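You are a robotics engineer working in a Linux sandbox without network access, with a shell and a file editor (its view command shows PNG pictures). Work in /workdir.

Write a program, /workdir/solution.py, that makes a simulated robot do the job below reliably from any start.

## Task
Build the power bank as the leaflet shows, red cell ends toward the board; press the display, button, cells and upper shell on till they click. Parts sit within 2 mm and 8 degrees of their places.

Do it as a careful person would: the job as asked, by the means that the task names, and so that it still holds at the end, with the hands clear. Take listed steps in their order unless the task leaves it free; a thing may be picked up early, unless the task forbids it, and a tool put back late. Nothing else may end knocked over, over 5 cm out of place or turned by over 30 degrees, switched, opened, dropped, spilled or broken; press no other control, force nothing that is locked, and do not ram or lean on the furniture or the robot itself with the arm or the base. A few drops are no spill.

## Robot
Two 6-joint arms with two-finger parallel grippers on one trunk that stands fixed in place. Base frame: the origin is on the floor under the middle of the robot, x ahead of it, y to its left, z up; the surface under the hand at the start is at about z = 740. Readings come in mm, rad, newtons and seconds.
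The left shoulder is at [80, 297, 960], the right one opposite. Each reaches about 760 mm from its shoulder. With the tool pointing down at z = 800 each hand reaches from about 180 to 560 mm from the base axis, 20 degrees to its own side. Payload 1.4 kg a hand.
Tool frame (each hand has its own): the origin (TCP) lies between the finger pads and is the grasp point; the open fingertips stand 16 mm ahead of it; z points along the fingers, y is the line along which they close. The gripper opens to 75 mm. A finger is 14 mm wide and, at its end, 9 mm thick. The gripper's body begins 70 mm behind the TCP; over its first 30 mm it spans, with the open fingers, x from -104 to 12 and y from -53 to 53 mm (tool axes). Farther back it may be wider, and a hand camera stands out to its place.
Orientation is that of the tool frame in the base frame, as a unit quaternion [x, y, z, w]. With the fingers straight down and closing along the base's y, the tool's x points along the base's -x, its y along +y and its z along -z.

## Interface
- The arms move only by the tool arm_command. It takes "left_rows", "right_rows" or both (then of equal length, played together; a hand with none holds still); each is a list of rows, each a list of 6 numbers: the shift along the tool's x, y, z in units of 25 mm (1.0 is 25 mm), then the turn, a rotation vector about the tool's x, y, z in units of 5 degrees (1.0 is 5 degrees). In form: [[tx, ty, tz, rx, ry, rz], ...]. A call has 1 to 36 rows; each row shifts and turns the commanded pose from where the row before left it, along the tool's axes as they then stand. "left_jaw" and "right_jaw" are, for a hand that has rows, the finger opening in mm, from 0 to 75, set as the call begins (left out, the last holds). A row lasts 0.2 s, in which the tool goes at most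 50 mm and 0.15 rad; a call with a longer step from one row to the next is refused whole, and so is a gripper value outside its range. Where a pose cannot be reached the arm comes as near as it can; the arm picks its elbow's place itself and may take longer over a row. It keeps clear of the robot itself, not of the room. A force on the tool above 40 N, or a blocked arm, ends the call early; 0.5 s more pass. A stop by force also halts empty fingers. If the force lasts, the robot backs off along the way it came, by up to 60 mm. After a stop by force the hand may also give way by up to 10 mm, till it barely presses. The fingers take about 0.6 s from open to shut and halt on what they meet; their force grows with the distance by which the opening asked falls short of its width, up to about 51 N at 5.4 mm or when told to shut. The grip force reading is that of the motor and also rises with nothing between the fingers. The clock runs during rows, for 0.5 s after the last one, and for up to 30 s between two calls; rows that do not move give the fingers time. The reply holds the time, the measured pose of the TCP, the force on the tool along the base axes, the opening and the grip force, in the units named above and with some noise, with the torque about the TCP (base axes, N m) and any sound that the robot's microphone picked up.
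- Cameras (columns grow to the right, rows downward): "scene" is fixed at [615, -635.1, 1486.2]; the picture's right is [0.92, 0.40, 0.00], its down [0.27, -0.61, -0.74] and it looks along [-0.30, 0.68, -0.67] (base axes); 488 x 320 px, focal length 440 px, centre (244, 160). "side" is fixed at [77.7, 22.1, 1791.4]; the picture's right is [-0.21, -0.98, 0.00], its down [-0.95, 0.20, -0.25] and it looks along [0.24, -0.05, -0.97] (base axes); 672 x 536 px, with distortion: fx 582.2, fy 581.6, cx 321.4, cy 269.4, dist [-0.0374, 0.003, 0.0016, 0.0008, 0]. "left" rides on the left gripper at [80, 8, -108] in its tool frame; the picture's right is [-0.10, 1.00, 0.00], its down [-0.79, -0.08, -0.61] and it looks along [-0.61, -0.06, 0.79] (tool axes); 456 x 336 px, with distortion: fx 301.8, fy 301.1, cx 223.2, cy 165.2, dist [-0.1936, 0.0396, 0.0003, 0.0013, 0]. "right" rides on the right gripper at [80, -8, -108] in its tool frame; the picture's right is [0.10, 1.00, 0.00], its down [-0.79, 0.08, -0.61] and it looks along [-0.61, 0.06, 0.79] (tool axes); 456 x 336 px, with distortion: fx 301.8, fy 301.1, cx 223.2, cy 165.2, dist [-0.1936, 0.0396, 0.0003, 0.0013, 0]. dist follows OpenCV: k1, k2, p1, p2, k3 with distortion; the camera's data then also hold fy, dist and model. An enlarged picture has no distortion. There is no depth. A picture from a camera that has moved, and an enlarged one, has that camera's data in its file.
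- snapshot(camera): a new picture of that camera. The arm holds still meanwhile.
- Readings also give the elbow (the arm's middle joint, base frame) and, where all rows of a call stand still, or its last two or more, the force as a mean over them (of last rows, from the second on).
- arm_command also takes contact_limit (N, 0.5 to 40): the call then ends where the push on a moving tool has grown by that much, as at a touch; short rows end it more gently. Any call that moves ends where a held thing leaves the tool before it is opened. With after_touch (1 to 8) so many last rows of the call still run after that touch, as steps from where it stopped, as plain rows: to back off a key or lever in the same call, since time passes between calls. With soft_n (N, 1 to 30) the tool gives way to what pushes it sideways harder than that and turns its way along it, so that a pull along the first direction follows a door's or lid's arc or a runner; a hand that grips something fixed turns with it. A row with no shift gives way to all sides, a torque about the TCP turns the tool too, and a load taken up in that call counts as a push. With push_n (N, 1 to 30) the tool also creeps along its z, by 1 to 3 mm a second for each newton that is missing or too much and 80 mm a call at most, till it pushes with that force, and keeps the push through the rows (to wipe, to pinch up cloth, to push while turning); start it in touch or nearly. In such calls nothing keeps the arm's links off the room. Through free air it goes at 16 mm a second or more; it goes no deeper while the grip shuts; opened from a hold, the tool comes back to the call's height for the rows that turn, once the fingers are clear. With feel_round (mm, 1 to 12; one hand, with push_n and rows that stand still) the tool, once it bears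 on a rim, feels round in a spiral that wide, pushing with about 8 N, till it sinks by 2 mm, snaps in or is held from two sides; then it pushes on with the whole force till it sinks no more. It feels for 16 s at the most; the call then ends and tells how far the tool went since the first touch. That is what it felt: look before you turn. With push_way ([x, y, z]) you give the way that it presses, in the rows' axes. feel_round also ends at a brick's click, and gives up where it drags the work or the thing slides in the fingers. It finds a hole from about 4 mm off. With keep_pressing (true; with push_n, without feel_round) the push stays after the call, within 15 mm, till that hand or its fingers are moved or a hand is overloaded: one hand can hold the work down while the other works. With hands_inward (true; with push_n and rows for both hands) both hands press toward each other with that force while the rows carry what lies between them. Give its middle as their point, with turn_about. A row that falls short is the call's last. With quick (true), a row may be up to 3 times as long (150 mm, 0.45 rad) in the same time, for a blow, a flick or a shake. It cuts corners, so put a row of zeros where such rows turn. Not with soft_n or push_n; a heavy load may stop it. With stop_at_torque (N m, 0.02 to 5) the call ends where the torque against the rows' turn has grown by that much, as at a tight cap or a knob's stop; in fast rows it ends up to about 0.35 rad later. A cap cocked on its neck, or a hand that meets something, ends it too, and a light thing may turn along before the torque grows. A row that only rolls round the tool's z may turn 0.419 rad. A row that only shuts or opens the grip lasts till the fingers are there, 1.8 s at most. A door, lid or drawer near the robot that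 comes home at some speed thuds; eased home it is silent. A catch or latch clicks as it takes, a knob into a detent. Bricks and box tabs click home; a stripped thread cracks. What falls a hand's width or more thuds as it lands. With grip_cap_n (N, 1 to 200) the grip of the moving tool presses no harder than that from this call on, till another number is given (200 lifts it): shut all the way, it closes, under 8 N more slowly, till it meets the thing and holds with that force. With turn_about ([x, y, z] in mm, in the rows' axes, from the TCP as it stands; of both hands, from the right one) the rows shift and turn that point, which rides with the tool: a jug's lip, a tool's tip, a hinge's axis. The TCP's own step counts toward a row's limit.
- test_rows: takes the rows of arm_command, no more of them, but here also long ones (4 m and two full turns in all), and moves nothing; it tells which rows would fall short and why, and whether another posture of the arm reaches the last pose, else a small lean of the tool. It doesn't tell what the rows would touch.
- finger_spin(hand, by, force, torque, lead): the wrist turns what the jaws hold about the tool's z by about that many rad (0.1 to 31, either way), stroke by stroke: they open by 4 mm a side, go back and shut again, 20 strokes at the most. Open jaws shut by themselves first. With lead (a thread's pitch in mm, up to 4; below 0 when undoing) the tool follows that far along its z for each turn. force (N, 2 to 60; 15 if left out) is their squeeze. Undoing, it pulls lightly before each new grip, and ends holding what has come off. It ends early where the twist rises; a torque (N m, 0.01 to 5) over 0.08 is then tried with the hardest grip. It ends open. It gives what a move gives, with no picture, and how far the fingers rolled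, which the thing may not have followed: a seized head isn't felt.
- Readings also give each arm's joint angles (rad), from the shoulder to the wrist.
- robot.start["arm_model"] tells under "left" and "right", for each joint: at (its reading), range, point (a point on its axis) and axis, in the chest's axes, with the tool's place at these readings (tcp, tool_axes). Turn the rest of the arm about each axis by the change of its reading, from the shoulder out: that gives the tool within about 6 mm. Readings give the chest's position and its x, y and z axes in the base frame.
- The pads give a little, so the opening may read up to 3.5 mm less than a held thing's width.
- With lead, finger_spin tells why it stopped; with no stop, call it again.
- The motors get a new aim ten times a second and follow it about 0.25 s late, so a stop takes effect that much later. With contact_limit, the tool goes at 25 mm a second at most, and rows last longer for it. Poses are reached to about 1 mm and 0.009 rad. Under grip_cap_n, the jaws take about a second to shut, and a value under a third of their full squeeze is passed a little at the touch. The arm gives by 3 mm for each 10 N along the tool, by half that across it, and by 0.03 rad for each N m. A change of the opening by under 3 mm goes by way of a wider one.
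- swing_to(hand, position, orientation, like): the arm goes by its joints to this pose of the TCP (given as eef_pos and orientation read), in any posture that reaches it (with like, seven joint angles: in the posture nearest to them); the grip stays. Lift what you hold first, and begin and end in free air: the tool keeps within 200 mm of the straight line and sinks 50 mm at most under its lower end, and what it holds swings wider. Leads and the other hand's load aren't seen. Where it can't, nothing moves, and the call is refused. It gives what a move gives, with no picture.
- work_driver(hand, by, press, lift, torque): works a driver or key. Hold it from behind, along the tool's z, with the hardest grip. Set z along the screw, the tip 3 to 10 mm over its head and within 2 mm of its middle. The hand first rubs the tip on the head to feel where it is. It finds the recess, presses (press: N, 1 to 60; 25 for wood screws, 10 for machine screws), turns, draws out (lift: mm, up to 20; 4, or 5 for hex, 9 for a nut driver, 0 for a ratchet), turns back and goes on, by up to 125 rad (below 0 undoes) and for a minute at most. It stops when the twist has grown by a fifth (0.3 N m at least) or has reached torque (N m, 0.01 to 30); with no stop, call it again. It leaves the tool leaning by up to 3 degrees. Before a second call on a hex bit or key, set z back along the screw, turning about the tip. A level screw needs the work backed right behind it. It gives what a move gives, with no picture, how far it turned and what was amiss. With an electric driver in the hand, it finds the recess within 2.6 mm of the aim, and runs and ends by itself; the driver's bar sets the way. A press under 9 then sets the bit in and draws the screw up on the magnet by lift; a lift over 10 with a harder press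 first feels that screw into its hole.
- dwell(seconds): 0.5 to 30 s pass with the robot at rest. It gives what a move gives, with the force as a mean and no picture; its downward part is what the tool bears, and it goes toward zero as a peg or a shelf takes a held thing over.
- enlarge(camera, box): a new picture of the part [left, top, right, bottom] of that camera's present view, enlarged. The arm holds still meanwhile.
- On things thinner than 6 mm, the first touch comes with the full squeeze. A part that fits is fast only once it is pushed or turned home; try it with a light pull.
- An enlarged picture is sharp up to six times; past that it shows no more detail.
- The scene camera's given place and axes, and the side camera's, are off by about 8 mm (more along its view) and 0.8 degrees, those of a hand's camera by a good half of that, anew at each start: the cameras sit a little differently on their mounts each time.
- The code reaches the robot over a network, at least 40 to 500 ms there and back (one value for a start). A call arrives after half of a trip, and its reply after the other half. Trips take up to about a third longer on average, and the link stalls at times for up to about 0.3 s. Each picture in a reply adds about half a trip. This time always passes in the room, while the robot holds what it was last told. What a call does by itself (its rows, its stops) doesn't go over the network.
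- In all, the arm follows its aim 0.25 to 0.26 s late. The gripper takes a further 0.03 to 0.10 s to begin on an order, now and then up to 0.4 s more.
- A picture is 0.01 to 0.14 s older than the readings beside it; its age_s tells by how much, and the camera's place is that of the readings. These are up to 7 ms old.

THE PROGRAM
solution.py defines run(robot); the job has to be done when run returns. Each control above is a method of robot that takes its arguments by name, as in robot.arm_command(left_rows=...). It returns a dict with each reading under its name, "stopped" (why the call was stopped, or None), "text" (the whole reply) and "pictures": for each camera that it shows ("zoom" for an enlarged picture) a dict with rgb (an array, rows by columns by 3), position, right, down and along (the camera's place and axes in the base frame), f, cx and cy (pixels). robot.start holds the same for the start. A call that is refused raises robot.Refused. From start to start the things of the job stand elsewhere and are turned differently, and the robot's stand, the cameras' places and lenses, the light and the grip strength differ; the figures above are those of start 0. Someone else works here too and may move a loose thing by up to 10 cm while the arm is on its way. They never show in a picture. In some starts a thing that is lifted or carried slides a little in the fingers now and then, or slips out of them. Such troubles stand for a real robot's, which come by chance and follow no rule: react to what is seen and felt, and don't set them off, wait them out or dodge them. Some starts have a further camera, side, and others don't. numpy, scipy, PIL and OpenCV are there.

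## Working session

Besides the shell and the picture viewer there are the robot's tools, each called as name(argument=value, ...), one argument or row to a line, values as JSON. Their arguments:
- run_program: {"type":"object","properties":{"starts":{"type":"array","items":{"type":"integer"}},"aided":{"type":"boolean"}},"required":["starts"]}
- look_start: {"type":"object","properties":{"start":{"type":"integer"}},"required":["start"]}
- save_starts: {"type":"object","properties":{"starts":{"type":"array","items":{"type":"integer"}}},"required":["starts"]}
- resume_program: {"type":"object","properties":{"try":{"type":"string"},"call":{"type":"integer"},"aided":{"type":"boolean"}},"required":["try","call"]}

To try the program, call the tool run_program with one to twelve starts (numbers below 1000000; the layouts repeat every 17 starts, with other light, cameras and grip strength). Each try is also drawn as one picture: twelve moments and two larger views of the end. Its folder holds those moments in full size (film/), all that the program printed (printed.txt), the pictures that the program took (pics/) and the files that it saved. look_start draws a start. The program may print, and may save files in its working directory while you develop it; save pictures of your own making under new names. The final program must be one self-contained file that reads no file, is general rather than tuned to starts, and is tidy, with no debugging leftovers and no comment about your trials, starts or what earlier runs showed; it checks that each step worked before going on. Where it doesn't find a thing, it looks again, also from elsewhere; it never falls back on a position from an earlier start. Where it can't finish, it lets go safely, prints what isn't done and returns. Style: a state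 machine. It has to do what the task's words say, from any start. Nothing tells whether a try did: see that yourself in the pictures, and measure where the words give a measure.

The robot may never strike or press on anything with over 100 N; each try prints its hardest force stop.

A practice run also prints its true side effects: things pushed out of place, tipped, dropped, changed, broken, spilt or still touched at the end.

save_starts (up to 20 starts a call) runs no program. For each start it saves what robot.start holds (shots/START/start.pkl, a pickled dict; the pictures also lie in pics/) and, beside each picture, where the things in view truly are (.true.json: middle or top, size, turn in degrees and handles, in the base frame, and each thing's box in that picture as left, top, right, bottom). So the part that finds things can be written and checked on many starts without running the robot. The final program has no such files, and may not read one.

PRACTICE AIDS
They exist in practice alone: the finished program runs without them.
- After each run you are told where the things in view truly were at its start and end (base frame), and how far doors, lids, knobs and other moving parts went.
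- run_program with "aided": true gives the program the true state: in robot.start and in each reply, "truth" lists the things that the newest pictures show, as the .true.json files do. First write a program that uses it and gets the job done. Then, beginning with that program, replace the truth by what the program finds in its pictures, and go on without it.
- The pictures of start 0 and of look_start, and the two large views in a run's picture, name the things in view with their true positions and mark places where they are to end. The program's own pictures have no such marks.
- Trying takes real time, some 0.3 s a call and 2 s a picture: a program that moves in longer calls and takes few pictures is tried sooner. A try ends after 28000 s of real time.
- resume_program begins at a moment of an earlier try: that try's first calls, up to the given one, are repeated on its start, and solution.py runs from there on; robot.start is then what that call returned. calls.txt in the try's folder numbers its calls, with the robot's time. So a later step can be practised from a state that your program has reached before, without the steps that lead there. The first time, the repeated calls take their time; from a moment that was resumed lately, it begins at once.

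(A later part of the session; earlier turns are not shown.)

run_program(
  starts=[85,89,91,92,93,100,101,90],
)

```text
start 85: the program ran to its end; ended at 1763 s after 751 calls; force stops 0; side effects: none; picture: runs/024_start85/film.png
truly, at the start (base frame, mm): white lower shell middle [291.0, -83.0, 747.0], turned -114.0 degrees; black contact bar middle [553.0, 36.0, 744.0], turned 0.0 degrees; yellow torch module middle [435.0, 43.0, 751.0], turned 63.0 degrees; green charger board middle [380.0, 233.0, 746.0], turned -154.0 degrees; blue charge display middle [491.0, -74.0, 750.0], turned 47.0 degrees; red button cap middle [223.0, 167.0, 748.0], turned -58.0 degrees; purple cell middle [290.0, 221.0, 749.0], turned 165.0 degrees; purple cell middle [381.0, 158.0, 751.0], turned -175.0 degrees; purple cell middle [511.0, 203.0, 752.0], turned -150.0 degrees; purple cell middle [272.0, 325.0, 749.0], turned -97.0 degrees; grey upper shell middle [329.0, 409.0, 748.0], turned -6.0 degrees; red test lead middle [320.0, -360.0, 743.0]; red banana plug middle [430.0, -328.0, 745.0], turned -90.0 degrees; red banana plug middle [430.0, -392.0, 745.0], turned -90.0 degrees
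truly, at the end (base frame, mm): white lower shell middle [284.0, -80.0, 747.0], turned -110.0 degrees; black contact bar middle [287.0, -71.0, 750.0], turned 70.0 degrees; yellow torch module middle [313.0, 0.0, 751.0], turned -110.0 degrees; green charger board middle [258.0, -152.0, 749.0], turned -110.0 degrees; blue charge display middle [254.0, -142.0, 754.0], turned -110.0 degrees; red button cap middle [273.0, -149.0, 757.0], turned -6.0 degrees; purple cell middle [285.0, -109.0, 752.0], turned -110.0 degrees; purple cell middle [310.0, -42.0, 752.0], turned -110.0 degrees; purple cell middle [264.0, -101.0, 752.0], turned -110.0 degrees; purple cell middle [289.0, -34.0, 752.0], turned -110.0 degrees; grey upper shell middle [284.0, -80.0, 755.0], turned -110.0 degrees; red test lead middle [320.0, -360.0, 743.0]; red banana plug middle [430.0, -328.0, 745.0], turned -90.0 degrees; red banana plug middle [430.0, -392.0, 745.0], turned -90.0 degrees
The power bank is built.

start 89: the program ran to its end; ended at 1537 s after 637 calls; force stops 0; side effects: none; picture: runs/024_start89/film.png
truly, at the start (base frame, mm): white lower shell middle [429.0, 41.0, 747.0], turned -131.0 degrees; black contact bar middle [477.0, -11.0, 751.0], turned 106.0 degrees; yellow torch module middle [300.0, -179.0, 748.0], turned 48.0 degrees; green charger board middle [458.0, -85.0, 747.0], turned -76.0 degrees; blue charge display middle [649.0, -68.0, 747.0], turned 169.0 degrees; red button cap middle [360.0, -63.0, 748.0], turned 35.0 degrees; purple cell middle [503.0, 203.0, 749.0], turned 100.0 degrees; purple cell middle [700.0, 50.0, 752.0], turned 51.0 degrees; purple cell middle [588.0, -96.0, 752.0], turned -108.0 degrees; purple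 cell middle [273.0, -24.0, 749.0], turned 87.0 degrees; grey upper shell middle [657.0, 209.0, 748.0], turned 147.0 degrees; red banana plug middle [213.0, -324.0, 745.0], turned -135.0 degrees; red test lead middle [113.0, -269.0, 743.0]; red banana plug middle [168.0, -369.0, 745.0], turned -135.0 degrees; leaflet middle [721.0, -208.0, 873.0], turned -129.0 degrees
truly, at the end (base frame, mm): white lower shell middle [427.0, 48.0, 747.0], turned -127.0 degrees; black contact bar middle [433.0, 55.0, 750.0], turned -127.0 degrees; yellow torch module middle [478.0, 116.0, 751.0], turned -127.0 degrees; green charger board middle [381.0, -13.0, 749.0], turned -127.0 degrees; blue charge display middle [380.0, -3.0, 754.0], turned -127.0 degrees; red button cap middle [396.0, -15.0, 757.0], turned -112.0 degrees; purple cell middle [463.0, 77.0, 752.0], turned -127.0 degrees; purple cell middle [700.0, 50.0, 752.0], turned 51.0 degrees; purple cell middle [402.0, 33.0, 752.0], turned -127.0 degrees; purple cell middle [445.0, 91.0, 752.0], turned -127.0 degrees; grey upper shell middle [657.0, 209.0, 748.0], turned 147.0 degrees; red banana plug middle [213.0, -324.0, 745.0], turned -135.0 degrees; red banana plug middle [168.0, -369.0, 745.0], turned -135.0 degrees
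Not done, as the cell is out of reach. Still to be fitted: cell, upper shell.

start 91: the program ran to its end; ended at 309 s after 169 calls; force stops 0; side effects: none; picture: runs/024_start91/film.png
truly, at the start (base frame, mm): white lower shell middle [436.0, 67.0, 747.0], turned 90.0 degrees; black contact bar middle [701.0, 23.0, 750.0], turned -71.0 degrees; yellow torch module middle [703.0, 143.0, 748.0], turned -48.0 degrees; green charger board middle [524.0, -189.0, 744.0], turned 149.0 degrees; blue charge display middle [498.0, -98.0, 747.0], turned 129.0 degrees; red button cap middle [604.0, 210.0, 751.0], turned 13.0 degrees; purple cell middle [478.0, 252.0, 749.0], turned -17.0 degrees; purple cell middle [638.0, -42.0, 752.0], turned -57.0 degrees; purple cell middle [670.0, 230.0, 752.0], turned -51.0 degrees; purple cell middle [522.0, 68.0, 751.0], turned 47.0 degrees; grey upper shell middle [513.0, 384.0, 748.0], turned 34.0 degrees; red test lead middle [470.0, -360.0, 743.0]; red banana plug middle [580.0, -392.0, 745.0], turned -90.0 degrees; black banana plug middle [580.0, -458.0, 745.0], turned -90.0 degrees; red banana plug middle [580.0, -328.0, 745.0], turned -90.0 degrees
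truly, at the end (base frame, mm): white lower shell middle [436.0, 67.0, 747.0], turned 90.0 degrees; black contact bar middle [701.0, 23.0, 750.0], turned -71.0 degrees; yellow torch module middle [735.0, 121.0, 749.0], turned -110.0 degrees; green charger board middle [524.0, -189.0, 744.0], turned 149.0 degrees; blue charge display middle [498.0, -98.0, 747.0], turned 129.0 degrees; red button cap middle [604.0, 210.0, 751.0], turned 13.0 degrees; purple cell middle [478.0, 252.0, 749.0], turned -17.0 degrees; purple cell middle [638.0, -42.0, 752.0], turned -57.0 degrees; purple cell middle [670.0, 230.0, 752.0], turned -51.0 degrees; purple cell middle [522.0, 68.0, 751.0], turned 47.0 degrees; grey upper shell middle [513.0, 384.0, 748.0], turned 34.0 degrees; red test lead middle [470.0, -360.0, 743.0]
Not done, as the torch is out of reach. Still to be fitted: torch, contact bar, board, display, button, cell, cell, cell, cell, upper shell.

start 92: the program ran to its end; ended at 2059 s after 760 calls; force stops 0; side effects: none; picture: runs/024_start92/film.png
truly, at the start (base frame, mm): white lower shell middle [465.0, 50.0, 747.0], turned 136.0 degrees; black contact bar middle [347.0, -94.0, 748.0], turned -102.0 degrees; yellow torch module middle [321.0, -12.0, 748.0], turned 81.0 degrees; green charger board middle [383.0, 15.0, 744.0], turned -40.0 degrees; blue charge display middle [383.0, -263.0, 750.0], turned 126.0 degrees; red button cap middle [349.0, -393.0, 748.0], turned -60.0 degrees; purple cell middle [566.0, 40.0, 751.0], turned 119.0 degrees; purple cell middle [285.0, -176.0, 749.0], turned -12.0 degrees; purple cell middle [500.0, -141.0, 752.0], turned -65.0 degrees; purple cell middle [698.0, 142.0, 749.0],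 turned -49.0 degrees; grey upper shell middle [555.0, 165.0, 748.0], turned 43.0 degrees; red banana plug middle [213.0, -394.0, 745.0], turned -135.0 degrees; red test lead middle [113.0, -340.0, 743.0]; red banana plug middle [168.0, -440.0, 745.0], turned -135.0 degrees
truly, at the end (base frame, mm): white lower shell middle [468.0, 50.0, 747.0], turned 136.0 degrees; black contact bar middle [475.0, 43.0, 750.0], turned -44.0 degrees; yellow torch module middle [530.0, -9.0, 751.0], turned 137.0 degrees; green charger board middle [414.0, 103.0, 749.0], turned 136.0 degrees; blue charge display middle [424.0, 103.0, 754.0], turned 137.0 degrees; red button cap middle [410.0, 88.0, 757.0], turned 66.0 degrees; purple cell middle [508.0, 27.0, 752.0], turned 136.0 degrees; purple cell middle [456.0, 77.0, 752.0], turned 136.0 degrees; purple cell middle [493.0, 11.0, 752.0], turned 136.0 degrees; purple cell middle [441.0, 60.0, 752.0], turned 136.0 degrees; grey upper shell middle [468.0, 50.0, 755.0], turned 136.0 degrees; red banana plug middle [213.0, -394.0, 745.0], turned -135.0 degrees
The power bank is built.

start 93: the program ran to its end; ended at 1980 s after 795 calls; force stops 0; side effects: none; picture: runs/024_start93/film.png
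truly, at the start (base frame, mm): white lower shell middle [281.0, 8.0, 747.0], turned 138.0 degrees; black contact bar middle [430.0, 59.0, 751.0], turned -163.0 degrees; yellow torch module middle [487.0, 1.0, 751.0], turned -129.0 degrees; green charger board middle [275.0, -132.0, 744.0], turned 92.0 degrees; blue charge display middle [549.0, -37.0, 749.0], turned 136.0 degrees; red button cap middle [548.0, 22.0, 744.0], turned 92.0 degrees; purple cell middle [328.0, 174.0, 749.0], turned 116.0 degrees; purple cell middle [224.0, 181.0, 749.0], turned 68.0 degrees; purple cell middle [528.0, 177.0, 752.0], turned 120.0 degrees; purple cell middle [457.0, 354.0, 749.0], turned 80.0 degrees; grey upper shell middle [322.0, 347.0, 748.0], turned 146.0 degrees; red test lead middle [320.0, -410.0, 743.0]; red banana plug middle [429.0, -378.0, 745.0], turned -90.0 degrees; red banana plug middle [429.0, -442.0, 745.0], turned -90.0 degrees
truly, at the end (base frame, mm): white lower shell middle [370.0, -219.0, 747.0], turned 150.0 degrees; black contact bar middle [378.0, -224.0, 750.0], turned 151.0 degrees; yellow torch module middle [444.0, -262.0, 751.0], turned 150.0 degrees; green charger board middle [304.0, -180.0, 749.0], turned 150.0 degrees; blue charge display middle [314.0, -178.0, 754.0], turned 150.0 degrees; red button cap middle [304.0, -195.0, 757.0], turned -160.0 degrees; purple cell middle [415.0, -233.0, 752.0], turned 150.0 degrees; purple cell middle [341.0, -216.0, 752.0], turned 150.0 degrees; purple cell middle [353.0, -197.0, 752.0], turned 150.0 degrees; purple cell middle [404.0, -252.0, 752.0], turned 150.0 degrees; grey upper shell middle [370.0, -219.0, 755.0], turned 150.0 degrees; red test lead middle [320.0, -410.0, 743.0]
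The power bank is built.

start 100: the program ran to its end; ended at 1484 s after 669 calls; force stops 0; side effects: none; picture: runs/024_start100/film.png
truly, at the start (base frame, mm): white lower shell middle [491.0, 150.0, 747.0], turned 85.0 degrees; black contact bar middle [704.0, -41.0, 750.0], turned -45.0 degrees; yellow torch module middle [489.0, 2.0, 748.0], turned -134.0 degrees; green charger board middle [606.0, 48.0, 747.0], turned -80.0 degrees; blue charge display middle [595.0, 142.0, 750.0], turned 130.0 degrees; red button cap middle [639.0, 110.0, 751.0], turned -109.0 degrees; purple cell middle [547.0, 432.0, 749.0], turned -97.0 degrees; purple cell middle [503.0, -78.0, 749.0], turned -13.0 degrees; purple cell middle [393.0, 276.0, 749.0], turned 41.0 degrees; purple cell middle [409.0, 191.0, 749.0], turned 74.0 degrees; grey upper shell middle [412.0, 424.0, 748.0], turned 118.0 degrees; red test lead middle [470.0, -310.0, 743.0]; red banana plug middle [579.0, -342.0, 745.0], turned -90.0 degrees; black banana plug middle [580.0, -408.0, 745.0], turned -90.0 degrees; red banana plug middle [579.0, -278.0, 745.0], turned -90.0 degrees
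truly, at the end (base frame, mm): white lower shell middle [497.0, 146.0, 747.0], turned 86.0 degrees; black contact bar middle [496.0, 137.0, 750.0], turned -93.0 degrees; yellow torch module middle [491.0, 61.0, 751.0], turned 86.0 degrees; green charger board middle [503.0, 223.0, 749.0], turned 86.0 degrees; blue charge display middle [509.0, 215.0, 754.0], turned 86.0 degrees; red button cap middle [490.0, 217.0, 757.0], turned -166.0 degrees; purple cell middle [510.0, 172.0, 752.0], turned 86.0 degrees; purple cell middle [488.0, 174.0, 752.0], turned 86.0 degrees; purple cell middle [505.0, 101.0, 752.0], turned 85.0 degrees; purple cell middle [482.0, 102.0, 752.0], turned 86.0 degrees; grey upper shell middle [497.0, 146.0, 755.0], turned 86.0 degrees
The power bank is built.

start 101: the program ran to its end; ended at 1720 s after 689 calls; force stops 0; side effects: none; picture: runs/024_start101/film.png
truly, at the start (base frame, mm): white lower shell middle [275.0, -23.0, 747.0], turned -101.0 degrees; black contact bar middle [421.0, -160.0, 742.0], turned 79.0 degrees; yellow torch module middle [203.0, 141.0, 748.0], turned 102.0 degrees; green charger board middle [533.0, 82.0, 744.0], turned -164.0 degrees; blue charge display middle [494.0, 185.0, 749.0], turned -108.0 degrees; red button cap middle [249.0, 158.0, 748.0], turned -49.0 degrees; purple cell middle [462.0, 87.0, 752.0], turned 79.0 degrees; purple cell middle [305.0, -156.0, 749.0], turned -165.0 degrees; purple cell middle [273.0, 145.0, 749.0], turned 107.0 degrees; purple cell middle [484.0, -199.0, 749.0], turned 2.0 degrees; grey upper shell middle [300.0, 327.0, 748.0], turned 44.0 degrees; red banana plug middle [380.0, -328.0, 745.0], turned -90.0 degrees; red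 test lead middle [270.0, -360.0, 743.0]; leaflet middle [682.0, 43.0, 873.0], turned -91.0 degrees; red banana plug middle [380.0, -392.0, 745.0], turned -90.0 degrees
truly, at the end (base frame, mm): white lower shell middle [269.0, -23.0, 747.0], turned -101.0 degrees; black contact bar middle [271.0, -14.0, 750.0], turned 79.0 degrees; yellow torch module middle [286.0, 61.0, 751.0], turned -101.0 degrees; green charger board middle [254.0, -98.0, 749.0], turned -101.0 degrees; blue charge display middle [248.0, -89.0, 754.0], turned -100.0 degrees; red button cap middle [268.0, -93.0, 757.0], turned 31.0 degrees; purple cell middle [253.0, -47.0, 752.0], turned -102.0 degrees; purple cell middle [267.0, 24.0, 752.0], turned -101.0 degrees; purple cell middle [289.0, 19.0, 752.0], turned -101.0 degrees; purple cell middle [275.0, -51.0, 752.0], turned -101.0 degrees; grey upper shell middle [269.0, -23.0, 755.0], turned -101.0 degrees; red banana plug middle [380.0, -328.0, 745.0], turned -90.0 degrees; red test lead middle [270.0, -360.0, 743.0]; red banana plug middle [380.0, -392.0, 745.0], turned -90.0 degrees
The power bank is built.

start 90: the program ran to its end; ended at 1517 s after 668 calls; force stops 0; side effects: none; picture: runs/024_start90/film.png
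truly, at the start (base frame, mm): white lower shell middle [339.0, 1.0, 747.0], turned 76.0 degrees; black contact bar middle [260.0, -150.0, 748.0], turned -30.0 degrees; yellow torch module middle [539.0, -29.0, 751.0], turned -134.0 degrees; green charger board middle [388.0, -184.0, 751.0], turned -36.0 degrees; blue charge display middle [650.0, 51.0, 750.0], turned 99.0 degrees; red button cap middle [280.0, -266.0, 748.0], turned -46.0 degrees; purple cell middle [478.0, -177.0, 752.0], turned -71.0 degrees; purple cell middle [412.0, 132.0, 749.0], turned 76.0 degrees; purple cell middle [492.0, -110.0, 752.0], turned -47.0 degrees; purple cell middle [492.0, -306.0, 749.0], turned 137.0 degrees; grey upper shell middle [565.0, 208.0, 748.0], turned 45.0 degrees; wiring chart middle [293.0, -731.0, 873.0], turned -135.0 degrees; red banana plug middle [168.0, -369.0, 745.0], turned -135.0 degrees; red banana plug middle [213.0, -323.0, 745.0], turned -135.0 degrees; red test lead middle [113.0, -269.0, 743.0]
truly, at the end (base frame, mm): white lower shell middle [349.0, 5.0, 747.0], turned 76.0 degrees; black contact bar middle [346.0, -4.0, 750.0], turned 76.0 degrees; yellow torch module middle [328.0, -78.0, 751.0], turned 76.0 degrees; green charger board middle [367.0, 80.0, 749.0], turned 76.0 degrees; blue charge display middle [372.0, 71.0, 754.0], turned -104.0 degrees; red button cap middle [352.0, 76.0, 757.0], turned 34.0 degrees; purple cell middle [327.0, -36.0, 752.0], turned 76.0 degrees; purple cell middle [349.0, -42.0, 752.0], turned 76.0 degrees; purple cell middle [366.0, 28.0, 752.0], turned 76.0 degrees; purple cell middle [344.0, 34.0, 752.0], turned 76.0 degrees; grey upper shell middle [349.0, 5.0, 755.0], turned 76.0 degrees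; red banana plug middle [213.0, -323.0, 745.0], turned -135.0 degrees; red banana plug middle [168.0, -369.0, 745.0], turned -135.0 degrees
The power bank is built.
```

```bash
cd /workdir; python3 dev/s.py '024_*' | cut -c1-230
```

```text
== 024_start100 The power bank is built.
97 torc R11~ 8: a2 g(-2,1,-0) aside 
125 torc L6 3: a2 g(-1,2,2) a3 D-0(-0.4,0.0) I=1.26 
159 cont Rr~ 29: a3 g(-1,-1,1) ?con ?con ?con ?con ?con 
193 cont L7 2: a1 g(1,-4,-1) a2 D-2(0.6,0.3) I=0.59 
219 boar L27~ 9: a1 g(-1,-1,1) 
232 boar L27~ 12: a2 g(-2,-2,1) 
247 boar L27~ 15: a2 g(-2,-0,1) aside 
273 boar L1 2: a2 g(-0,-1,0) a2 D5(-0.1,-1.1) a3 D-0(-0.5,-0.5) I=0.62 
310 disp L65~ 7: a1 g(-2,-0,2) aside 
335 disp L7 2: a2 g(-0,-0,2) a2 D1(0.5,-0.3) ! P-0 I=0.55 
371 butt L13~ 10: a1 g(1,1,-0) aside 
395 butt L0 2: a1 g(2,-1,-0) a4 D0(-0.6,-0.2) ! P-1 I=0.52 
426 cell L0 2: a1 g(2,-0,-0) a5 D-1(1.1,-0.2) I=0.60 a1 ! F-0 I=0.47 
465 cell L1 2: a2 g(-3,0,-0) a3 D0(0.7,-0.1) I=1.10 a2 ! F-0 I=0.37 
504 cell L0 6: a3 g(0,-0,3) a4 D-1(-0.2,-1.3) I=1.39 a2 ! F0 I=0.38 
549 cell R4~ 6: a3 g(0,-0,-1) aside 
580 cell L1 2: a1 g(-4,2,0) a5 D0(-0.2,-1.8) I=1.12 a3 ! F-1 I=0.36 
629 uppe L1 3: a2 g(-1,-0,1) a5 D0(-0.1,-2.3) ! P-1 I=6.43
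== 024_start101 The power bank is built.
91 torc L14~ 25: a2 g(-2,-2,-1) aside 
118 torc L6 2: a1 g(-1,0,-0) a3 D0(0.5,1.7) I=0.73 
148 cont R105~ 12: a3 g(-0,-0,0) aside 
179 cont R7 2: a1 g(1,2,0) a2 D-0(0.8,-0.6) I=0.61 
203 boar R13~ 8: a3 g(0,1,-1) aside 
229 boar R1 2: a1 g(0,0,0) a1 D0(-0.7,0.7) I=0.97 
251 disp L17~ 8: a2 g(0,-2,0) aside 
280 disp R7 3: a2 g(-1,2,-1) ?dis ?dis ?dis ?dis ?dis ?dis ?dis aside 
315 disp R7 3: a1 g(0,0,1) a2 D5(3.1,-1.3) P-1 I=1.26 a5 ! F0 I=0.94 
354 cell L1~ 7: a3 g(-1,-0,1) aside 
382 butt L1 6: a2 g(-2,3,0) ?but a3 ! D-0(1.5,1.3) P-1 I=0.27 
415 cell R1 2: a3 g(1,2,-0) aside 
447 cell R1 2: a2 g(-2,0,0) a7 D0(-1.4,-0.5) I=0.75 a2 ! F-0 I=0.60 
495 cell L0 2: a2 g(-1,-1,0) a5 D0(-0.4,0.3) I=1.10 a3 ! F-0 I=0.23 
538 cell L0 5: a2 g(-1,3,5) a3 D-1(-0.4,-0.3) I=1.40 a2 ! F1 I=1.16 
579 cell R2~ 6: a2 g(-2,-1,1) aside 
605 cell R1 2: a3 g(-1,4,-1) a3 D-1(0.5,0.6) I=1.36 a3 ! F-0 I=0.94 
651 uppe L0 2: a3 g(-1,-1,-0) a3 ! D0(1.1,-1.6) P0 I=1.89
== 024_start85 The power bank is built.
83 torc L6 2: a2 g(0,0,0) a5 D1(2.0,2.2) I=0.21 
118 cont L92~ 17: a1 g(-2,-0,1) aside 
141 cont L100~ 10: a2 g(1,0,-2) aside 
170 cont R1 2: a2 g(-1,1,-0) a3 D-1(-1.4,1.9) I=0.35 
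201 boar L1~ 7: a2 g(-0,-0,0) aside 
230 boar R1 3: a1 g(-1,1,0) a4 D-0(0.1,0.2) I=0.94 
263 disp R1 5: a1 g(1,0,0) aside 
295 disp R7 2: a1 g(1,-1,1) a10 ! D1(-1.6,0.1) P1 I=1.05 
342 butt L53~ 11: a2 g(-2,-2,-0) aside 
372 butt R1 5: a2 g(-0,2,-1) a2 ! D1(-0.8,-0.3) P0 I=0.50 
402 cell L0 3: a2 g(-0,1,0) a3 D-1(-0.6,0.4) I=0.62 a3 ! F-1 I=0.87 
444 cell L1~ 6: a1 g(2,0,3) aside 
465 cell R1 2: a2 g(0,1,4) aside 
492 cell R1 2: a2 g(-1,1,-1) a5 D0(-2.4,1.8) I=1.73 a2 ! F0 I=1.73 
535 cell L3~ 6: a3 g(-1,-1,-0) aside 
565 cell R1 2: a1 g(2,3,-0) a9 D-0(-0.6,1.3) I=1.66 a2 ! F-0 I=0.82 
615 cell L53~ 6: a2 g(-1,0,0) aside 
640 cell R1 2: a1 g(1,-1,-0) a2 D-1(-1.6,1.2) I=2.25 a1 ! F-2 I=2.05 
682 uppe L0 2: a2 g(-0,0,1) aside 
715 uppe L0 2: a2 g(1,2,3) a4 D5(1.7,-0.2) ! P0 I=3.51
== 024_start89 Not done, as the cell is out of reach. Still to be fitted: cell, upper shell.
93 torc R0~ 7: a1 g(1,1,0) aside 
121 torc L6 3: a3 g(-2,4,2) 
140 torc L9 5: a2 g(1,-0,0) 
154 torc L6 6: a3 g(-1,1,-0) 
170 torc L3 6: a2 g(2,-0,2) a4 D1(-0.4,1.9) I=0.12 
200 cont R107~ 7: a2 g(0,1,0) aside 
227 cont L6 2: a1 g(0,0,0) aside 
258 cont L6 2: a1 g(-1,0,1) a4 D-0(-0.3,0.2) I=0.48 
286 boar R1 2: a3 g(-1,0,-1) a3 D0(-2.2,-0.4) I=1.60 a2 F0 I=1.29 
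334 disp R100~ 13: a1 ?dis 
341 disp R100~ 16: 
344 disp Rr~ 25: 
347 disp Rr~ 18: a2 g(-1,1,2) ?dis ?dis aside 
372 disp R1 2: a2 g(-2,0,-0) a4 D1(-2.4,-2.3) P1 I=0.49 a1 ! F-0 I=0.45 
425 butt R1 2: a2 g(-0,2,-0) a7 D-0(-0.8,-0.6) ! P-0 I=0.67 
463 cell L1 2: a2 g(-2,2,2) a3 D0(-1.1,0.7) I=2.72 a2 ! F3 I=1.61 
506 cell L0 3: a2 g(-2,-3,-0) a3 D-2(-0.4,-0.4) I=0.87 a4 ! F2 I=0.98 
551 cell R61~ 8: a2 g(1,-0,-2) aside 
579 cell L0 2: a3 g(0,-1,0) a2 D-0(0.1,-0.2) I=2.33 a3 ! F3 I=2.47 
620 cell Lr~ 33: a2 g(-5,2,-3) 
635 cell L0 inf:
== 024_start90 The power bank is built.
129 torc R65~ 7: a2 g(2,0,1) aside 
157 torc R0 2: a3 g(-0,-5,1) a3 D1(4.4,-1.5) I=0.49 
189 cont R0 3: ?con 
206 cont R64~ 7: a2 g(-2,3,-1) aside 
235 cont R0 2: a3 g(3,0,0) a1 D-0(-0.1,0.2) I=0.52 
262 boar R2 5: a2 g(-1,2,-1) a1 D0(0.5,-1.5) I=0.34 
286 disp L21~ 12: a4 g(-0,-1,0) aside 
319 disp L0 2: a1 g(1,-1,0) a1 D-1(-1.5,0.9) P-1 I=0.48 a6 ! F-1 I=0.75 
363 butt R1 5: a2 g(-4,-2,-6) 
378 butt R2 5: a2 g(-0,4,1) a4 D0(0.3,-1.2) ! P0 I=0.24 
411 cell L1 2: a1 g(-1,-0,1) a2 D0(-1.1,-2.3) I=1.47 a1 ! F0 I=1.17 
447 cell R0 3: a3 g(-2,8,-0) a3 D-0(-1.9,0.1) I=1.63 a3 ! F0 I=0.51 
489 cell R2 5: a2 g(-1,1,-0) a3 D-1(-0.1,-1.3) I=1.81 a3 ! F1 I=2.67 
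529 cell R9~ 6: a3 g(-1,-1,1) aside 
555 cell L1 2: a4 g(1,2,2) a3 D1(1.0,-0.6) I=1.63 a2 ! F-1 I=0.36 
602 uppe L4~ 6: a2 g(-1,-1,2) aside 
632 uppe L1 2: a1 g(1,1,1) a5 ! D0(-2.4,0.3) P-1 I=0.96
== 024_start91 of reach. Still to be fitted: torch, contact bar, board, display, button, cell, cell, cell, cell, upper shell.
109 torc Lr~ 27: a2 g(-2,-0,-3) 
125 torc Lr~ 30: a4 g(-2,0,1) 
146 torc Lr~ 33: 
149 torc Lr~ 38: a2 g(0,-2,2) 
164 torc Lr~ 41: ?tor 
167 torc L0~ inf:
== 024_start92 The power bank is built.
94 torc L11 8: a3 g(-2,1,0) a6 D3(-3.3,0.3) a3 D-0(-2.4,-2.2) I=0.47 
142 cont L2 5: a4 g(1,-4,1) a2 D5(-1.4,1.1) a4 D1(-2.3,-0.9) I=0.29 
186 boar R0~ 6: ?boa 
203 boar L0~ 6: a1 g(1,-1,0) aside 
227 boar L1 2: a1 g(0,1,1) a5 D0(-0.3,0.2) I=1.03 
258 disp R0~ 6: a2 g(1,-0,0) aside 
285 disp L1 2: a3 g(0,0,0) a5 D-1(-0.7,0.6) ! P-2 I=0.80 
324 butt R6~ 6: a3 g(-0,-1,1) aside 
353 butt L0 2: a4 g(-0,-0,-0) a3 D-1(-1.0,-0.6) ! P-1 I=0.09 
391 cell L5 9: a1 g(3,0,1) a8 D-0(-1.1,-0.4) I=0.53 a3 ! F0 I=0.44 
442 cell R1~ 11: a2 g(0,1,0) aside 
473 cell L5 7: a3 g(-0,-0,2) aside 
506 cell L5 7: a1 g(3,1,-2) a5 D0(-1.4,-0.9) I=1.27 a3 ! F1 I=0.39 
550 cell R8~ 8: a2 g(-2,1,-0) aside 
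581 cell L1 3: a2 g(1,-1,1) a4 D-0(0.1,-0.6) I=0.80 a1 ! F-0 I=0.82 
624 cell Lr~ 14: a2 g(-0,-0,-1) aside 
648 cell L1 3: a2 g(0,-0,0) a2 D0(-0.4,-0.7) I=0.88 a3 ! F-1 I=0.84 
689 uppe L4~ 9: a2 g(-1,-1,0) aside 
717 uppe L3 5: a2 g(-0,2,-1) a5 D1(-1.5,-0.8) ! P-1 I=4.28
== 024_start93 The power bank is built.
95 lowe R47~ 8: a1 g(-0,0,-1) aside 
121 torc R11~ 6: a3 g(-0,-1,0) aside 
150 torc R0 2: a1 g(-0,-1,1) a4 D0(1.2,0.3) I=0.60 
179 cont R0 3: 
182 cont L61~ 6: a2 g(-1,-2,-1) aside 
209 cont R0 2: a2 g(1,-1,-1) a3 D-0(-0.7,-0.7) I=0.18 
239 boar R0~ 6: a1 g(0,1,0) aside 
266 boar R1 2: a2 g(0,1,1) a3 D1(-0.2,-1.2) I=0.82 
295 disp L67~ 9: a2 g(-0,-2,1) aside 
323 disp R0 2: a2 g(0,2,1) a2 D-0(0.8,-0.3) ! P-1 I=0.62 
353 butt L36~ 16: a1 g(-1,1,2) aside 
380 butt R46~ 10: a2 g(-0,3,-2) aside 
408 butt R0 2: a1 g(0,-1,2) a2 ! D-0(0.3,0.2) P-0 I=0.47 
432 cell L1~ 6: a2 g(-1,1,-0) aside 
460 cell R1 2: a2 g(2,-1,4) a2 D1(0.2,0.6) I=1.04 a1 ! F0 I=0.70 
497 cell L4~ 6: a2 g(1,-0,0) aside 
525 cell R1 2: a2 g(-0,0,3) aside 
550 cell R1 2: a3 g(1,-0,-0) a4 D0(-0.9,-1.2) I=1.04 a3 ! F0 I=0.47 
594 cell L11~ 7: a1 g(-2,1,1) aside 
621 cell R1 2: a2 g(-0,-1,2) a4 D1(-1.2,-1.6) I=1.14 a3 ! F-0 I=0.41 
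663 cell L58~ 8: a2 g(-1,-1,-1) aside 
692 cell R1 2: a2 g(1,0,0) a2 D0(-0.4,0.4) I=0.59 a2 ! F-1 I=0.39 
735 uppe L53~ 6: a3 g(0,1,1) aside 
760 uppe R1 2: a2 g(-0,-1,-0) a4 D0(-0.2,0.1) ! P-1 I=0.94
```

```bash
cd /workdir; awk '$1>=100' runs/024_start91/notes.txt | cut -c1-160 | tail -50; grep "THING cell" runs/024_start89/notes.txt; tail -5 runs/024_start89/notes.txt | cut -c1-200
```

```text
104 THING cell [493.5, 245.7, 749.1] -18.30 [-0.0, -0.0, -1.0]
104 THING cell [688.0, 217.1, 753.1] -51.14 [-0.0, -0.0, -1.0]
104 THING cell [645.2, -56.1, 753.2] -58.18 [-0.0, -0.0, -1.0]
104 THING display [502.2, -107.5, 746.5] -52.92 [-0.0, -0.0, -1.0]
104 THING contact bar [712.8, 6.2, 748.7] -72.04 [-0.0, -0.0, -1.0]
104 THING button [620.1, 198.6, 750.8] 3.81 [-0.0, -0.0, -1.0]
109   see lower shell 0.99 223 [-6.0 -0.5 5.6 | 0.0 0.8 0.1]
109   rec lower shell True 0.96 0.95 210 1.00 [446.7, 57.9, 749.7] [-0.0, -0.0, -1.0]
109 MOVE torch left r False 26.90
113   see torch 0.91 165 [1.4 1.5 7.5 | -0.1 -0.7 0.0]
113   rec torch True 0.56 0.90 163 1.00 [718.1, 127.7, 750.0] [-0.0, -0.0, -1.0]
115   see torch 0.85 175 [-0.7 0.9 0.9 | -0.1 -0.2 0.3]
115 align 0 2.46 [-1.1 0.6 2.1 | -0.1 -0.0 0.2]
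117   see torch 0.86 180 [0.5 -0.8 -0.7 | -0.0 -0.1 0.1]
117 align 1 1.22 [0.8 0.9 -0.4 | -0.1 0.0 0.1]
121 at grip [-2.5 -0.5 -3.4 | 0.0 -0.1 0.2]
121 width 55.00
125 MOVE torch left r False 29.70
128   see torch 0.87 150 [1.2 -0.4 1.1 | -0.1 -0.5 0.1]
128   rec torch True 0.58 0.88 152 1.00 [718.6, 126.8, 750.5] [-0.0, -0.0, -1.0]
130   see torch 0.84 173 [-1.3 2.1 0.4 | 0.2 -0.1 0.6]
130 align 0 3.96 [1.4 -3.6 -0.5 | 0.4 -0.1 0.2]
132   see torch 0.86 184 [-0.1 -0.6 -1.1 | -0.1 0.1 0.0]
132 align 1 2.26 [-1.2 2.2 -1.4 | -0.1 0.0 -0.0]
134   see torch 0.87 186 [1.3 -1.2 0.6 | -0.0 0.0 -0.1]
134 align 2 2.26 [1.1 2.2 0.3 | -0.0 -0.1 0.2]
136   see torch 0.85 182 [-1.0 1.1 -0.6 | -0.0 0.0 0.2]
136 align 3 1.50 [2.0 -0.4 -0.2 | 0.1 0.2 0.1]
141 at grip [-1.5 0.3 1.4 | -0.0 -0.8 0.2]
142 width 0.00
146 MOVE torch left r False 32.63
149   see torch 0.94 138 [17.9 7.7 2.0 | 0.4 -0.2 -14.8]
149   rec torch True 0.78 0.93 136 1.00 [737.0, 118.8, 751.6] [-0.0, -0.0, -1.0]
149 MOVE torch left r False 38.26
152   see torch 0.96 167 [-3.9 -0.4 -1.5 | -0.7 0.3 -0.3]
152   rec torch True 0.75 0.95 167 1.00 [734.7, 120.4, 751.5] [-0.0, -0.0, -1.0]
154   see torch 0.95 158 [2.4 -0.4 0.6 | -0.0 -0.1 0.2]
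154 align 0 5.12 [5.4 2.9 -1.1 | -0.1 0.1 -0.1]
156   see torch 0.92 157 [-1.2 1.2 -0.4 | -0.1 -0.1 0.3]
156 align 1 1.28 [2.6 -1.2 1.6 | 0.2 0.2 0.2]
160 at grip [0.3 -2.3 1.8 | 0.2 -0.4 0.2]
161 width 0.00
164 MOVE torch left r False 40.89
167 UNSEEN torch 0.12 16 [4.2 1.0 4.5 | -0.6 2.1 6.0]
167   rec torch True 0.93 0.88 66 1.00 [752.5, 104.3, 751.5] [-0.0, -0.0, -1.0]
167   see torch 0.88 66 [-0.5 -1.2 16.9 | -178.4 5.5 -0.5]
167 MOVE torch left 0 False inf
169 left offsets [-7.0, 16.0, -44.0, -16.0, 37.0, -23.0] sag [-0.1, 7.0, 5.8, -57.6]
169 right offsets [-21.0, 18.0, -17.0, 45.0, 37.0, 29.0] sag [-8.8, 16.1, 16.2, 2.1]
169 real time 416.87
88 THING cell [594.5, -105.0, 749.9] -107.80 [-0.0, -0.0, -1.0]
88 THING cell [511.8, 196.9, 749.0] 98.73 [-0.0, -0.0, -1.0]
88 THING cell [276.7, -29.0, 749.3] 86.72 [-0.0, -0.0, -1.0]
88 THING cell [707.0, 41.1, 751.7] 49.80 [-0.0, -0.0, -1.0]
630 width 67.90
635 MOVE cell left 0 True inf
637 left offsets [-14.0, -3.0, 8.0, -79.0, 21.0, -22.0] sag [-0.1, -14.9, 2.6, -24.1]
637 right offsets [-20.0, 5.0, -10.0, -7.0, 20.0, -30.0] sag [5.1, -7.6, 11.6, -7.0]
637 real time 1459.59
```

```bash
cd /workdir; wc -l src/*.py; cat src/80_plan.py
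```

```text
    93 src/10_geom.py
    96 src/20_shapes.py
   104 src/23_kinds.py
    36 src/25_palette.py
   242 src/30_vision.py
    74 src/40_belief.py
   248 src/50_arm.py
   188 src/60_world.py
   265 src/65_search.py
   156 src/70_room.py
   233 src/80_plan.py
   397 src/90_job.py
  2132 total
# ---------------------------------------------------------------------------
# Planning: which hand takes a part how, and whether it must be set down on the way
# ---------------------------------------------------------------------------

# With the fingertips on the bench, the heels touch it at one lean and the camera at another; each lies so far from them.
HEEL_LEAN, HEEL_REACH, CAMERA_LEAN, CAMERA_REACH = 22 * DEG, 54.0, 50 * DEG, 150.0
TIP_CORNERS = FINGERTIP + np.outer(both(FINGER_WIDTH / 2), X)
CARRY_HEIGHT = BENCH_TOP + 45
HOME = np.array([300.0, 0.0])
AWKWARD, FAIR, HOPELESS = 8.0, 15.0, 100.0


def workable(poses, width, floor):
    """Hand poses with their fingertips kept off the floor and their lean limited to suit, and what that costs."""
    lean = np.arctan2(-poses[:, 2, 0], -poses[:, 2, 2])
    slant = np.abs(poses[:, 2, 1])
    height = poses[:, 2, :3] @ FINGERTIP + poses[:, 2, 3] - slant * (width / 2 + FINGER_THICKNESS + 3) - floor - 0.8
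    corner = FINGER_WIDTH / 2 * np.abs(np.sin(lean.clip(-HEEL_LEAN - 0.07, CAMERA_LEAN + 0.04)))
    room = np.clip(height, corner, 14)
    excess = lean - np.clip(lean, -HEEL_LEAN - room / HEEL_REACH, CAMERA_LEAN + room / CAMERA_REACH)
    upright = np.tile(np.eye(4), (len(poses), 1, 1))
    upright[:, :3, :3] = Rotation.from_rotvec(np.outer(excess, Y)).as_matrix()
    poses = poses @ shift(*FINGERTIP) @ upright @ shift(*-FINGERTIP)
    rise = np.clip(corner - height, 0, None)
    poses[:, 2, 3] += rise
    fine = (np.abs(excess) < 13 * DEG) & (slant < 0.4) & (rise < corner + 2.5 * np.cos(lean))
    return poses, np.where(fine, rise / 6 + 3 * np.abs(excess), np.inf)


def outline_of(points, count):
    """So many points on each side of the outline that these points have from above."""
    hull = cv2.convexHull(np.float32(points[:, :2]))[:, 0]
    return np.linspace(hull, np.roll(hull, 1, 0), count).reshape(-1, 2)


def rough_grasps(thing, arm):
    """Grasps of a part's near end, not square to it, for where the arm can only just reach."""
    T, points = thing.pose(), thing.points()
    rim = np.c_[outline_of(points, 30), np.full(30 * len(outline_of(points, 1)), points[:, 2].min())]
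    bearing = heading(thing.middle() - SHOULDER * (1, arm.sign, 1))
    grasps = []
    for yaw, lean, depth in itertools.product(np.arange(-40, 41, 8), (28, 42, 52), (8, 13, 20)):
        frame = turn(Z, bearing + yaw * DEG)
        local = apply(inv(frame), rim)
        front = min(local[:, 0].min() + depth, local[:, 0].mean() + 7)
        held, passed = (local[local[:, 0] < front + more, 1] for more in (0, 4))
        tips = (front - 4, (held.min() + held.max()) / 2, local[0, 2] + min(8, 0.6 * np.ptp(points[:, 2])))
        G = inv(T) @ frame @ hand_pose(tips, 0, lean * DEG) @ shift(*-FINGERTIP)
        width = 2 * np.abs(passed - tips[1]).max()
        skew = math.acos(min(np.abs(G[:3, 1]).max(), 1))
        if width < OPEN - 7:
            grasps.append(Grasp(G, width, False, 8 * skew + 16 / depth, True))
    return grasps


@dataclass
class Move:
    thing: Thing
    arm: Arm
    grasp: Grasp
    origin: np.ndarray      # the part's pose where it is taken, turned in the way that goes with the grasp
    direct: bool            # whether it goes into the shell without being set down
    cost: float
    hover: float = 0.0      # how far over the grasp the hand lines up
    width: float = 0.0      # the opening at which the fingers took hold


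class Planner:
    def __init__(self, world, room):
        self.world, self.room = world, room
        self.failures = []      # arms, and poses in which they did not get on

    def clearance(self, *without):
        return Clearance(self.room, [thing for thing in self.world.things if thing.known and thing not in without
                                     and thing.carrier not in (*without, *self.world.arms)])

    def hand_costs(self, clearance, arm, poses, width):
        """The cost of hand poses, which is the higher the more they are like those that have failed."""
        costs = 1 + clearance.cost(arm, poses, width)
        for T in (T for by, T in self.failures if by is arm):
            near = np.linalg.norm(poses[:, :2, 3] - T[:2, 3], axis=1) < 20
            costs += 3 * near * np.exp(8 * ((poses[:, :3, :3] * T[:3, :3]).sum((1, 2)) - 3))
        return costs

    def grasp_costs(self, clearance, kind, grasps, rests):
        """For each pose of a part at rest, each arm and each grasp: the cost of that hand pose."""
        floors = np.array([apply(T, kind.shape.points)[:, 2].min() for T in rests])
        costs = np.full((len(rests), 2, len(grasps)), np.inf)
        for number, grasp in enumerate(grasps):
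            poses, cost = workable(rests @ grasp.G, grasp.width, floors)
            some = np.flatnonzero(np.isfinite(cost))
            for side, arm in enumerate(self.world.arms if len(some) else ()):
                costs[some, side, number] = (cost[some] + grasp.cost * (not grasp.fits)
                                             + self.hand_costs(clearance, arm, poses[some], grasp.width))
        return costs

    def seat_costs(self, clearance, grasps, seats):
        """As grasp_costs, for putting a part into its seat."""
        costs = np.full((len(seats), 2, len(grasps)), np.inf)
        for number, grasp in enumerate(grasps):
            for side, arm in enumerate(self.world.arms if grasp.fits else ()):
                costs[:, side, number] = grasp.cost + self.hand_costs(clearance, arm, seats @ grasp.G, grasp.width)
        return costs

    def resting_places(self, clearance, kind, faces):
        """Poses in which a part could be set down on bare bench, at places spread about the middle."""
        taken = np.float32(~self.room.bench | (clearance.wide > BENCH_TOP))
        crowded = np.float32(cv2.dilate(clearance.tops, disc(36)) > 0)
        half = math.ceil(kind.shape.reach / GRID) + 1
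        places = []
        for face, yaw in itertools.product(faces, np.arange(0, 360, 15 if kind.shape.reach > 50 else 30)):
            T = kind.resting(face, (0, 0, 0), yaw * DEG)
            foot = np.zeros((2 * half + 1,) * 2, np.float32)
            cv2.fillConvexPoly(foot, np.int32(np.rint(outline_of(apply(T, kind.shape.points), 1)[:, ::-1] / GRID)) + half, 1)
            free = (cv2.filter2D(taken, -1, foot) < 0.5) & (MAP_CELLS[..., 0] > 220)
            fits, crowding = MAP_CELLS[free], cv2.filter2D(crowded, -1, foot / foot.sum())[free]
            for wish in itertools.product((290, 370, 440), (-200, -70, 70, 200)) if len(fits) else ():
                places.append(shift(*fits[(np.linalg.norm(fits - wish, axis=1) + 200 * crowding).argmin()], BENCH_TOP) @ T)
        return np.unique(np.reshape(places, (-1, 4, 4)), axis=0)

    def can_seat(self, arm, hand, width):
        """Whether an arm can take this pose over the shell."""
        loads = self.world.riders(arm)
        return self.clearance(self.world.shell, *loads).cost(arm, hand[None], width)[0] < HOPELESS / 2

    def shell_costs(self, poses, steps):
        """For poses of the lower shell: the cost of the hardest of these steps."""
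        clearance = Clearance(self.room, [])
        return np.max([self.seat_costs(clearance, kind.grasps, poses @ seat).min((1, 2)) for kind, seat in steps], 0)

    def plan(self, things, steps):
        """The first move on the cheapest way to bring one of these parts into its seat; it may be to move another away.

        For the lower shell: to a place at which all the steps can be done.
        """
        kind, grasps = things[0].kind, things[0].kind.grasps
        move = self.cheapest(things, steps, grasps)
        for thing in things if move.cost > FAIR and kind.shape.reach < 50 else ():
            rough = [grasp for arm in self.world.arms for grasp in rough_grasps(thing, arm)]
            costs = self.grasp_costs(self.clearance(thing), kind, rough, thing.pose()[None]).min((0, 1))
            more = kind.grasps + [rough[k] for k in np.argsort(costs)[:8]]
            if (other := self.cheapest([thing], steps, more)).cost <= move.cost:
                move, grasps = other, more
        return move if move.cost < FAIR else self.make_room(move, steps, grasps)

    def make_room(self, move, steps, grasps):
        """The move that takes away a part which is in the way of this move, or else this move."""
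        def pick_cost(*without):
            return self.grasp_costs(self.clearance(thing, *without), thing.kind, grasps, origins).min()

        thing = move.thing
        origins = thing.pose() @ np.array(thing.kind.turns)
        near = [other for other in self.world.riders(None) if other is not thing and distance(other.pose(), thing.pose()) < 200]
        other = min(near, key=pick_cost, default=thing)
        if pick_cost(other) < pick_cost() - 8:
            away = self.cheapest([other], steps, other.kind.grasps, False)
            return away if away.cost < move.cost else move
        return move

    def ways(self, things, steps, grasps):
        """For a part that is held, by each arm and in each grasp: the costs of seating it at once, and of going on by
        way of each of some resting places; and those places."""
        kind, shell = things[0].kind, self.world.shell
        upright = all(kind.face_down(thing.pose()) is kind.faces[0] for thing in things)
        clearance = self.clearance(*things[:1] if len(things) == 1 else ())
        places = self.resting_places(clearance, kind, kind.faces[:1] if upright else kind.faces)
        costs = self.grasp_costs(clearance, kind, grasps, places) + 1
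        if kind is LOWER:
            finish, resting = np.full(costs.shape[1:], np.inf), 5 * self.shell_costs(places, steps)
        else:
            seat = shell.pose() @ next(seat for fitted, seat in steps if fitted is kind)
            finish = self.seat_costs(self.clearance(shell, *things), grasps, seat[None])[0]
            resting = np.full(len(places), np.inf)
        for _ in range(4):
            held = np.minimum(finish, (costs + resting[:, None, None]).min(0, initial=np.inf))
            resting = np.minimum(resting, (costs + held).min((1, 2)))
        return finish, costs + resting[:, None, None], places

    def cheapest(self, things, steps, grasps, due=True):
        finish, onward, _ = self.ways(things, steps, grasps)
        finish = np.where(due, finish, np.inf)
        held, moves = np.minimum(finish, onward.min(0, initial=np.inf)), []
        for thing in things:
            origins = thing.pose() @ np.array(thing.kind.turns)
            total = held + self.grasp_costs(self.clearance(thing), thing.kind, grasps, origins)
            alike, side, number = np.unravel_index(total.argmin(), total.shape)
            moves.append(Move(thing, self.world.arms[side], grasps[number], origins[alike],
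                              bool(finish[side, number] <= held[side, number] < np.inf), total.min()))
        return min(moves, key=lambda move: move.cost)

    def place_for(self, move, steps):
        """Where best to set down the part that is held; where it came from, if nothing else will do."""
        thing = move.thing
        present = Grasp(inv(thing.node.value), move.width, False, HOPELESS)
        _, onward, places = self.ways([thing], steps, thing.kind.grasps + [present])
        costs = onward[:, self.world.arms.index(move.arm), -1]
        return places[costs.argmin()] if np.isfinite(costs).any() else move.origin

    def view_of(self, point):
        """An arm, and a pose from which its camera shows all about a point, clear of the fingers."""
        clearance, views = self.clearance(), []
        for arm in self.world.arms:
            target = apply(arm.mount.value, (0, -60, 340))
            turns = [hand_pose((0, 0, 0), yaw * DEG, lean * DEG) for yaw in range(-90, 91, 15) for lean in range(-30, 31, 10)]
            poses = np.array([shift(*point) @ T @ shift(*-target) for T in turns])
            steepness = poses[:, 2, :3] @ unit(target - arm.mount.value[:3, 3])
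            costs = self.hand_costs(clearance, arm, poses, OPEN) + 8 * steepness + poses[:, 0, 0] + 10 * bool(self.world.riders(arm))
            views.append((costs.min(), arm.side, arm, poses[costs.argmin()]))
        return min(views)[2:]

    def routes(self, arm, goal):
        """Ways from where a hand is to a goal, the best first: up, across by the joints, and down; some of them bowed."""
        start, clearance = arm.pose(), self.clearance()
        load = np.vstack([TIP_CORNERS, *(apply(thing.node.value, thing.kind.shape.corners)
                                         for thing in self.world.riders(arm))])
        first, last = joints_for(start, arm.sign), joints_for(goal, arm.sign)
        shares = np.linspace(0, 1, 2 + int(np.abs((last - first) * (18, 14, 12, 10, 9, 9)).max()))
        level = np.array([tool_at(first + share * (last - first), arm.sign) for share in shares])
        lowest = (level[:, 2, :3] @ np.vstack([load, CAMERA_POINTS, BODY_POINTS]).T).min(1)
        level[:, 2, 3] = np.maximum(start[2, 3] + shares * (goal[2, 3] - start[2, 3]), CARRY_HEIGHT - lowest)
        bow = np.sqrt(np.sin(math.pi * shares).clip(0))
        homeward = HOME - level[:, :2, 3]
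        homeward /= np.maximum(np.linalg.norm(homeward, axis=1, keepdims=True), 100)
        routes = []
        for pull, lift in itertools.product((0, 50, 110), (0, 60)):
            path = level.copy()
            path[:, :3, 3] += bow[:, None] * np.c_[pull * homeward, np.full(len(path), lift)]
            cost = clearance.body_cost(path, load) + np.minimum(clearance.reach_cost(arm, path), 3)
            routes.append((cost.max() + cost.mean() + (pull + lift) / 100, len(routes), path))
        for _, _, path in sorted(routes):
            yield [T for A, B in zip([start, *path], [*path, goal]) for T in between(A, B)]
```

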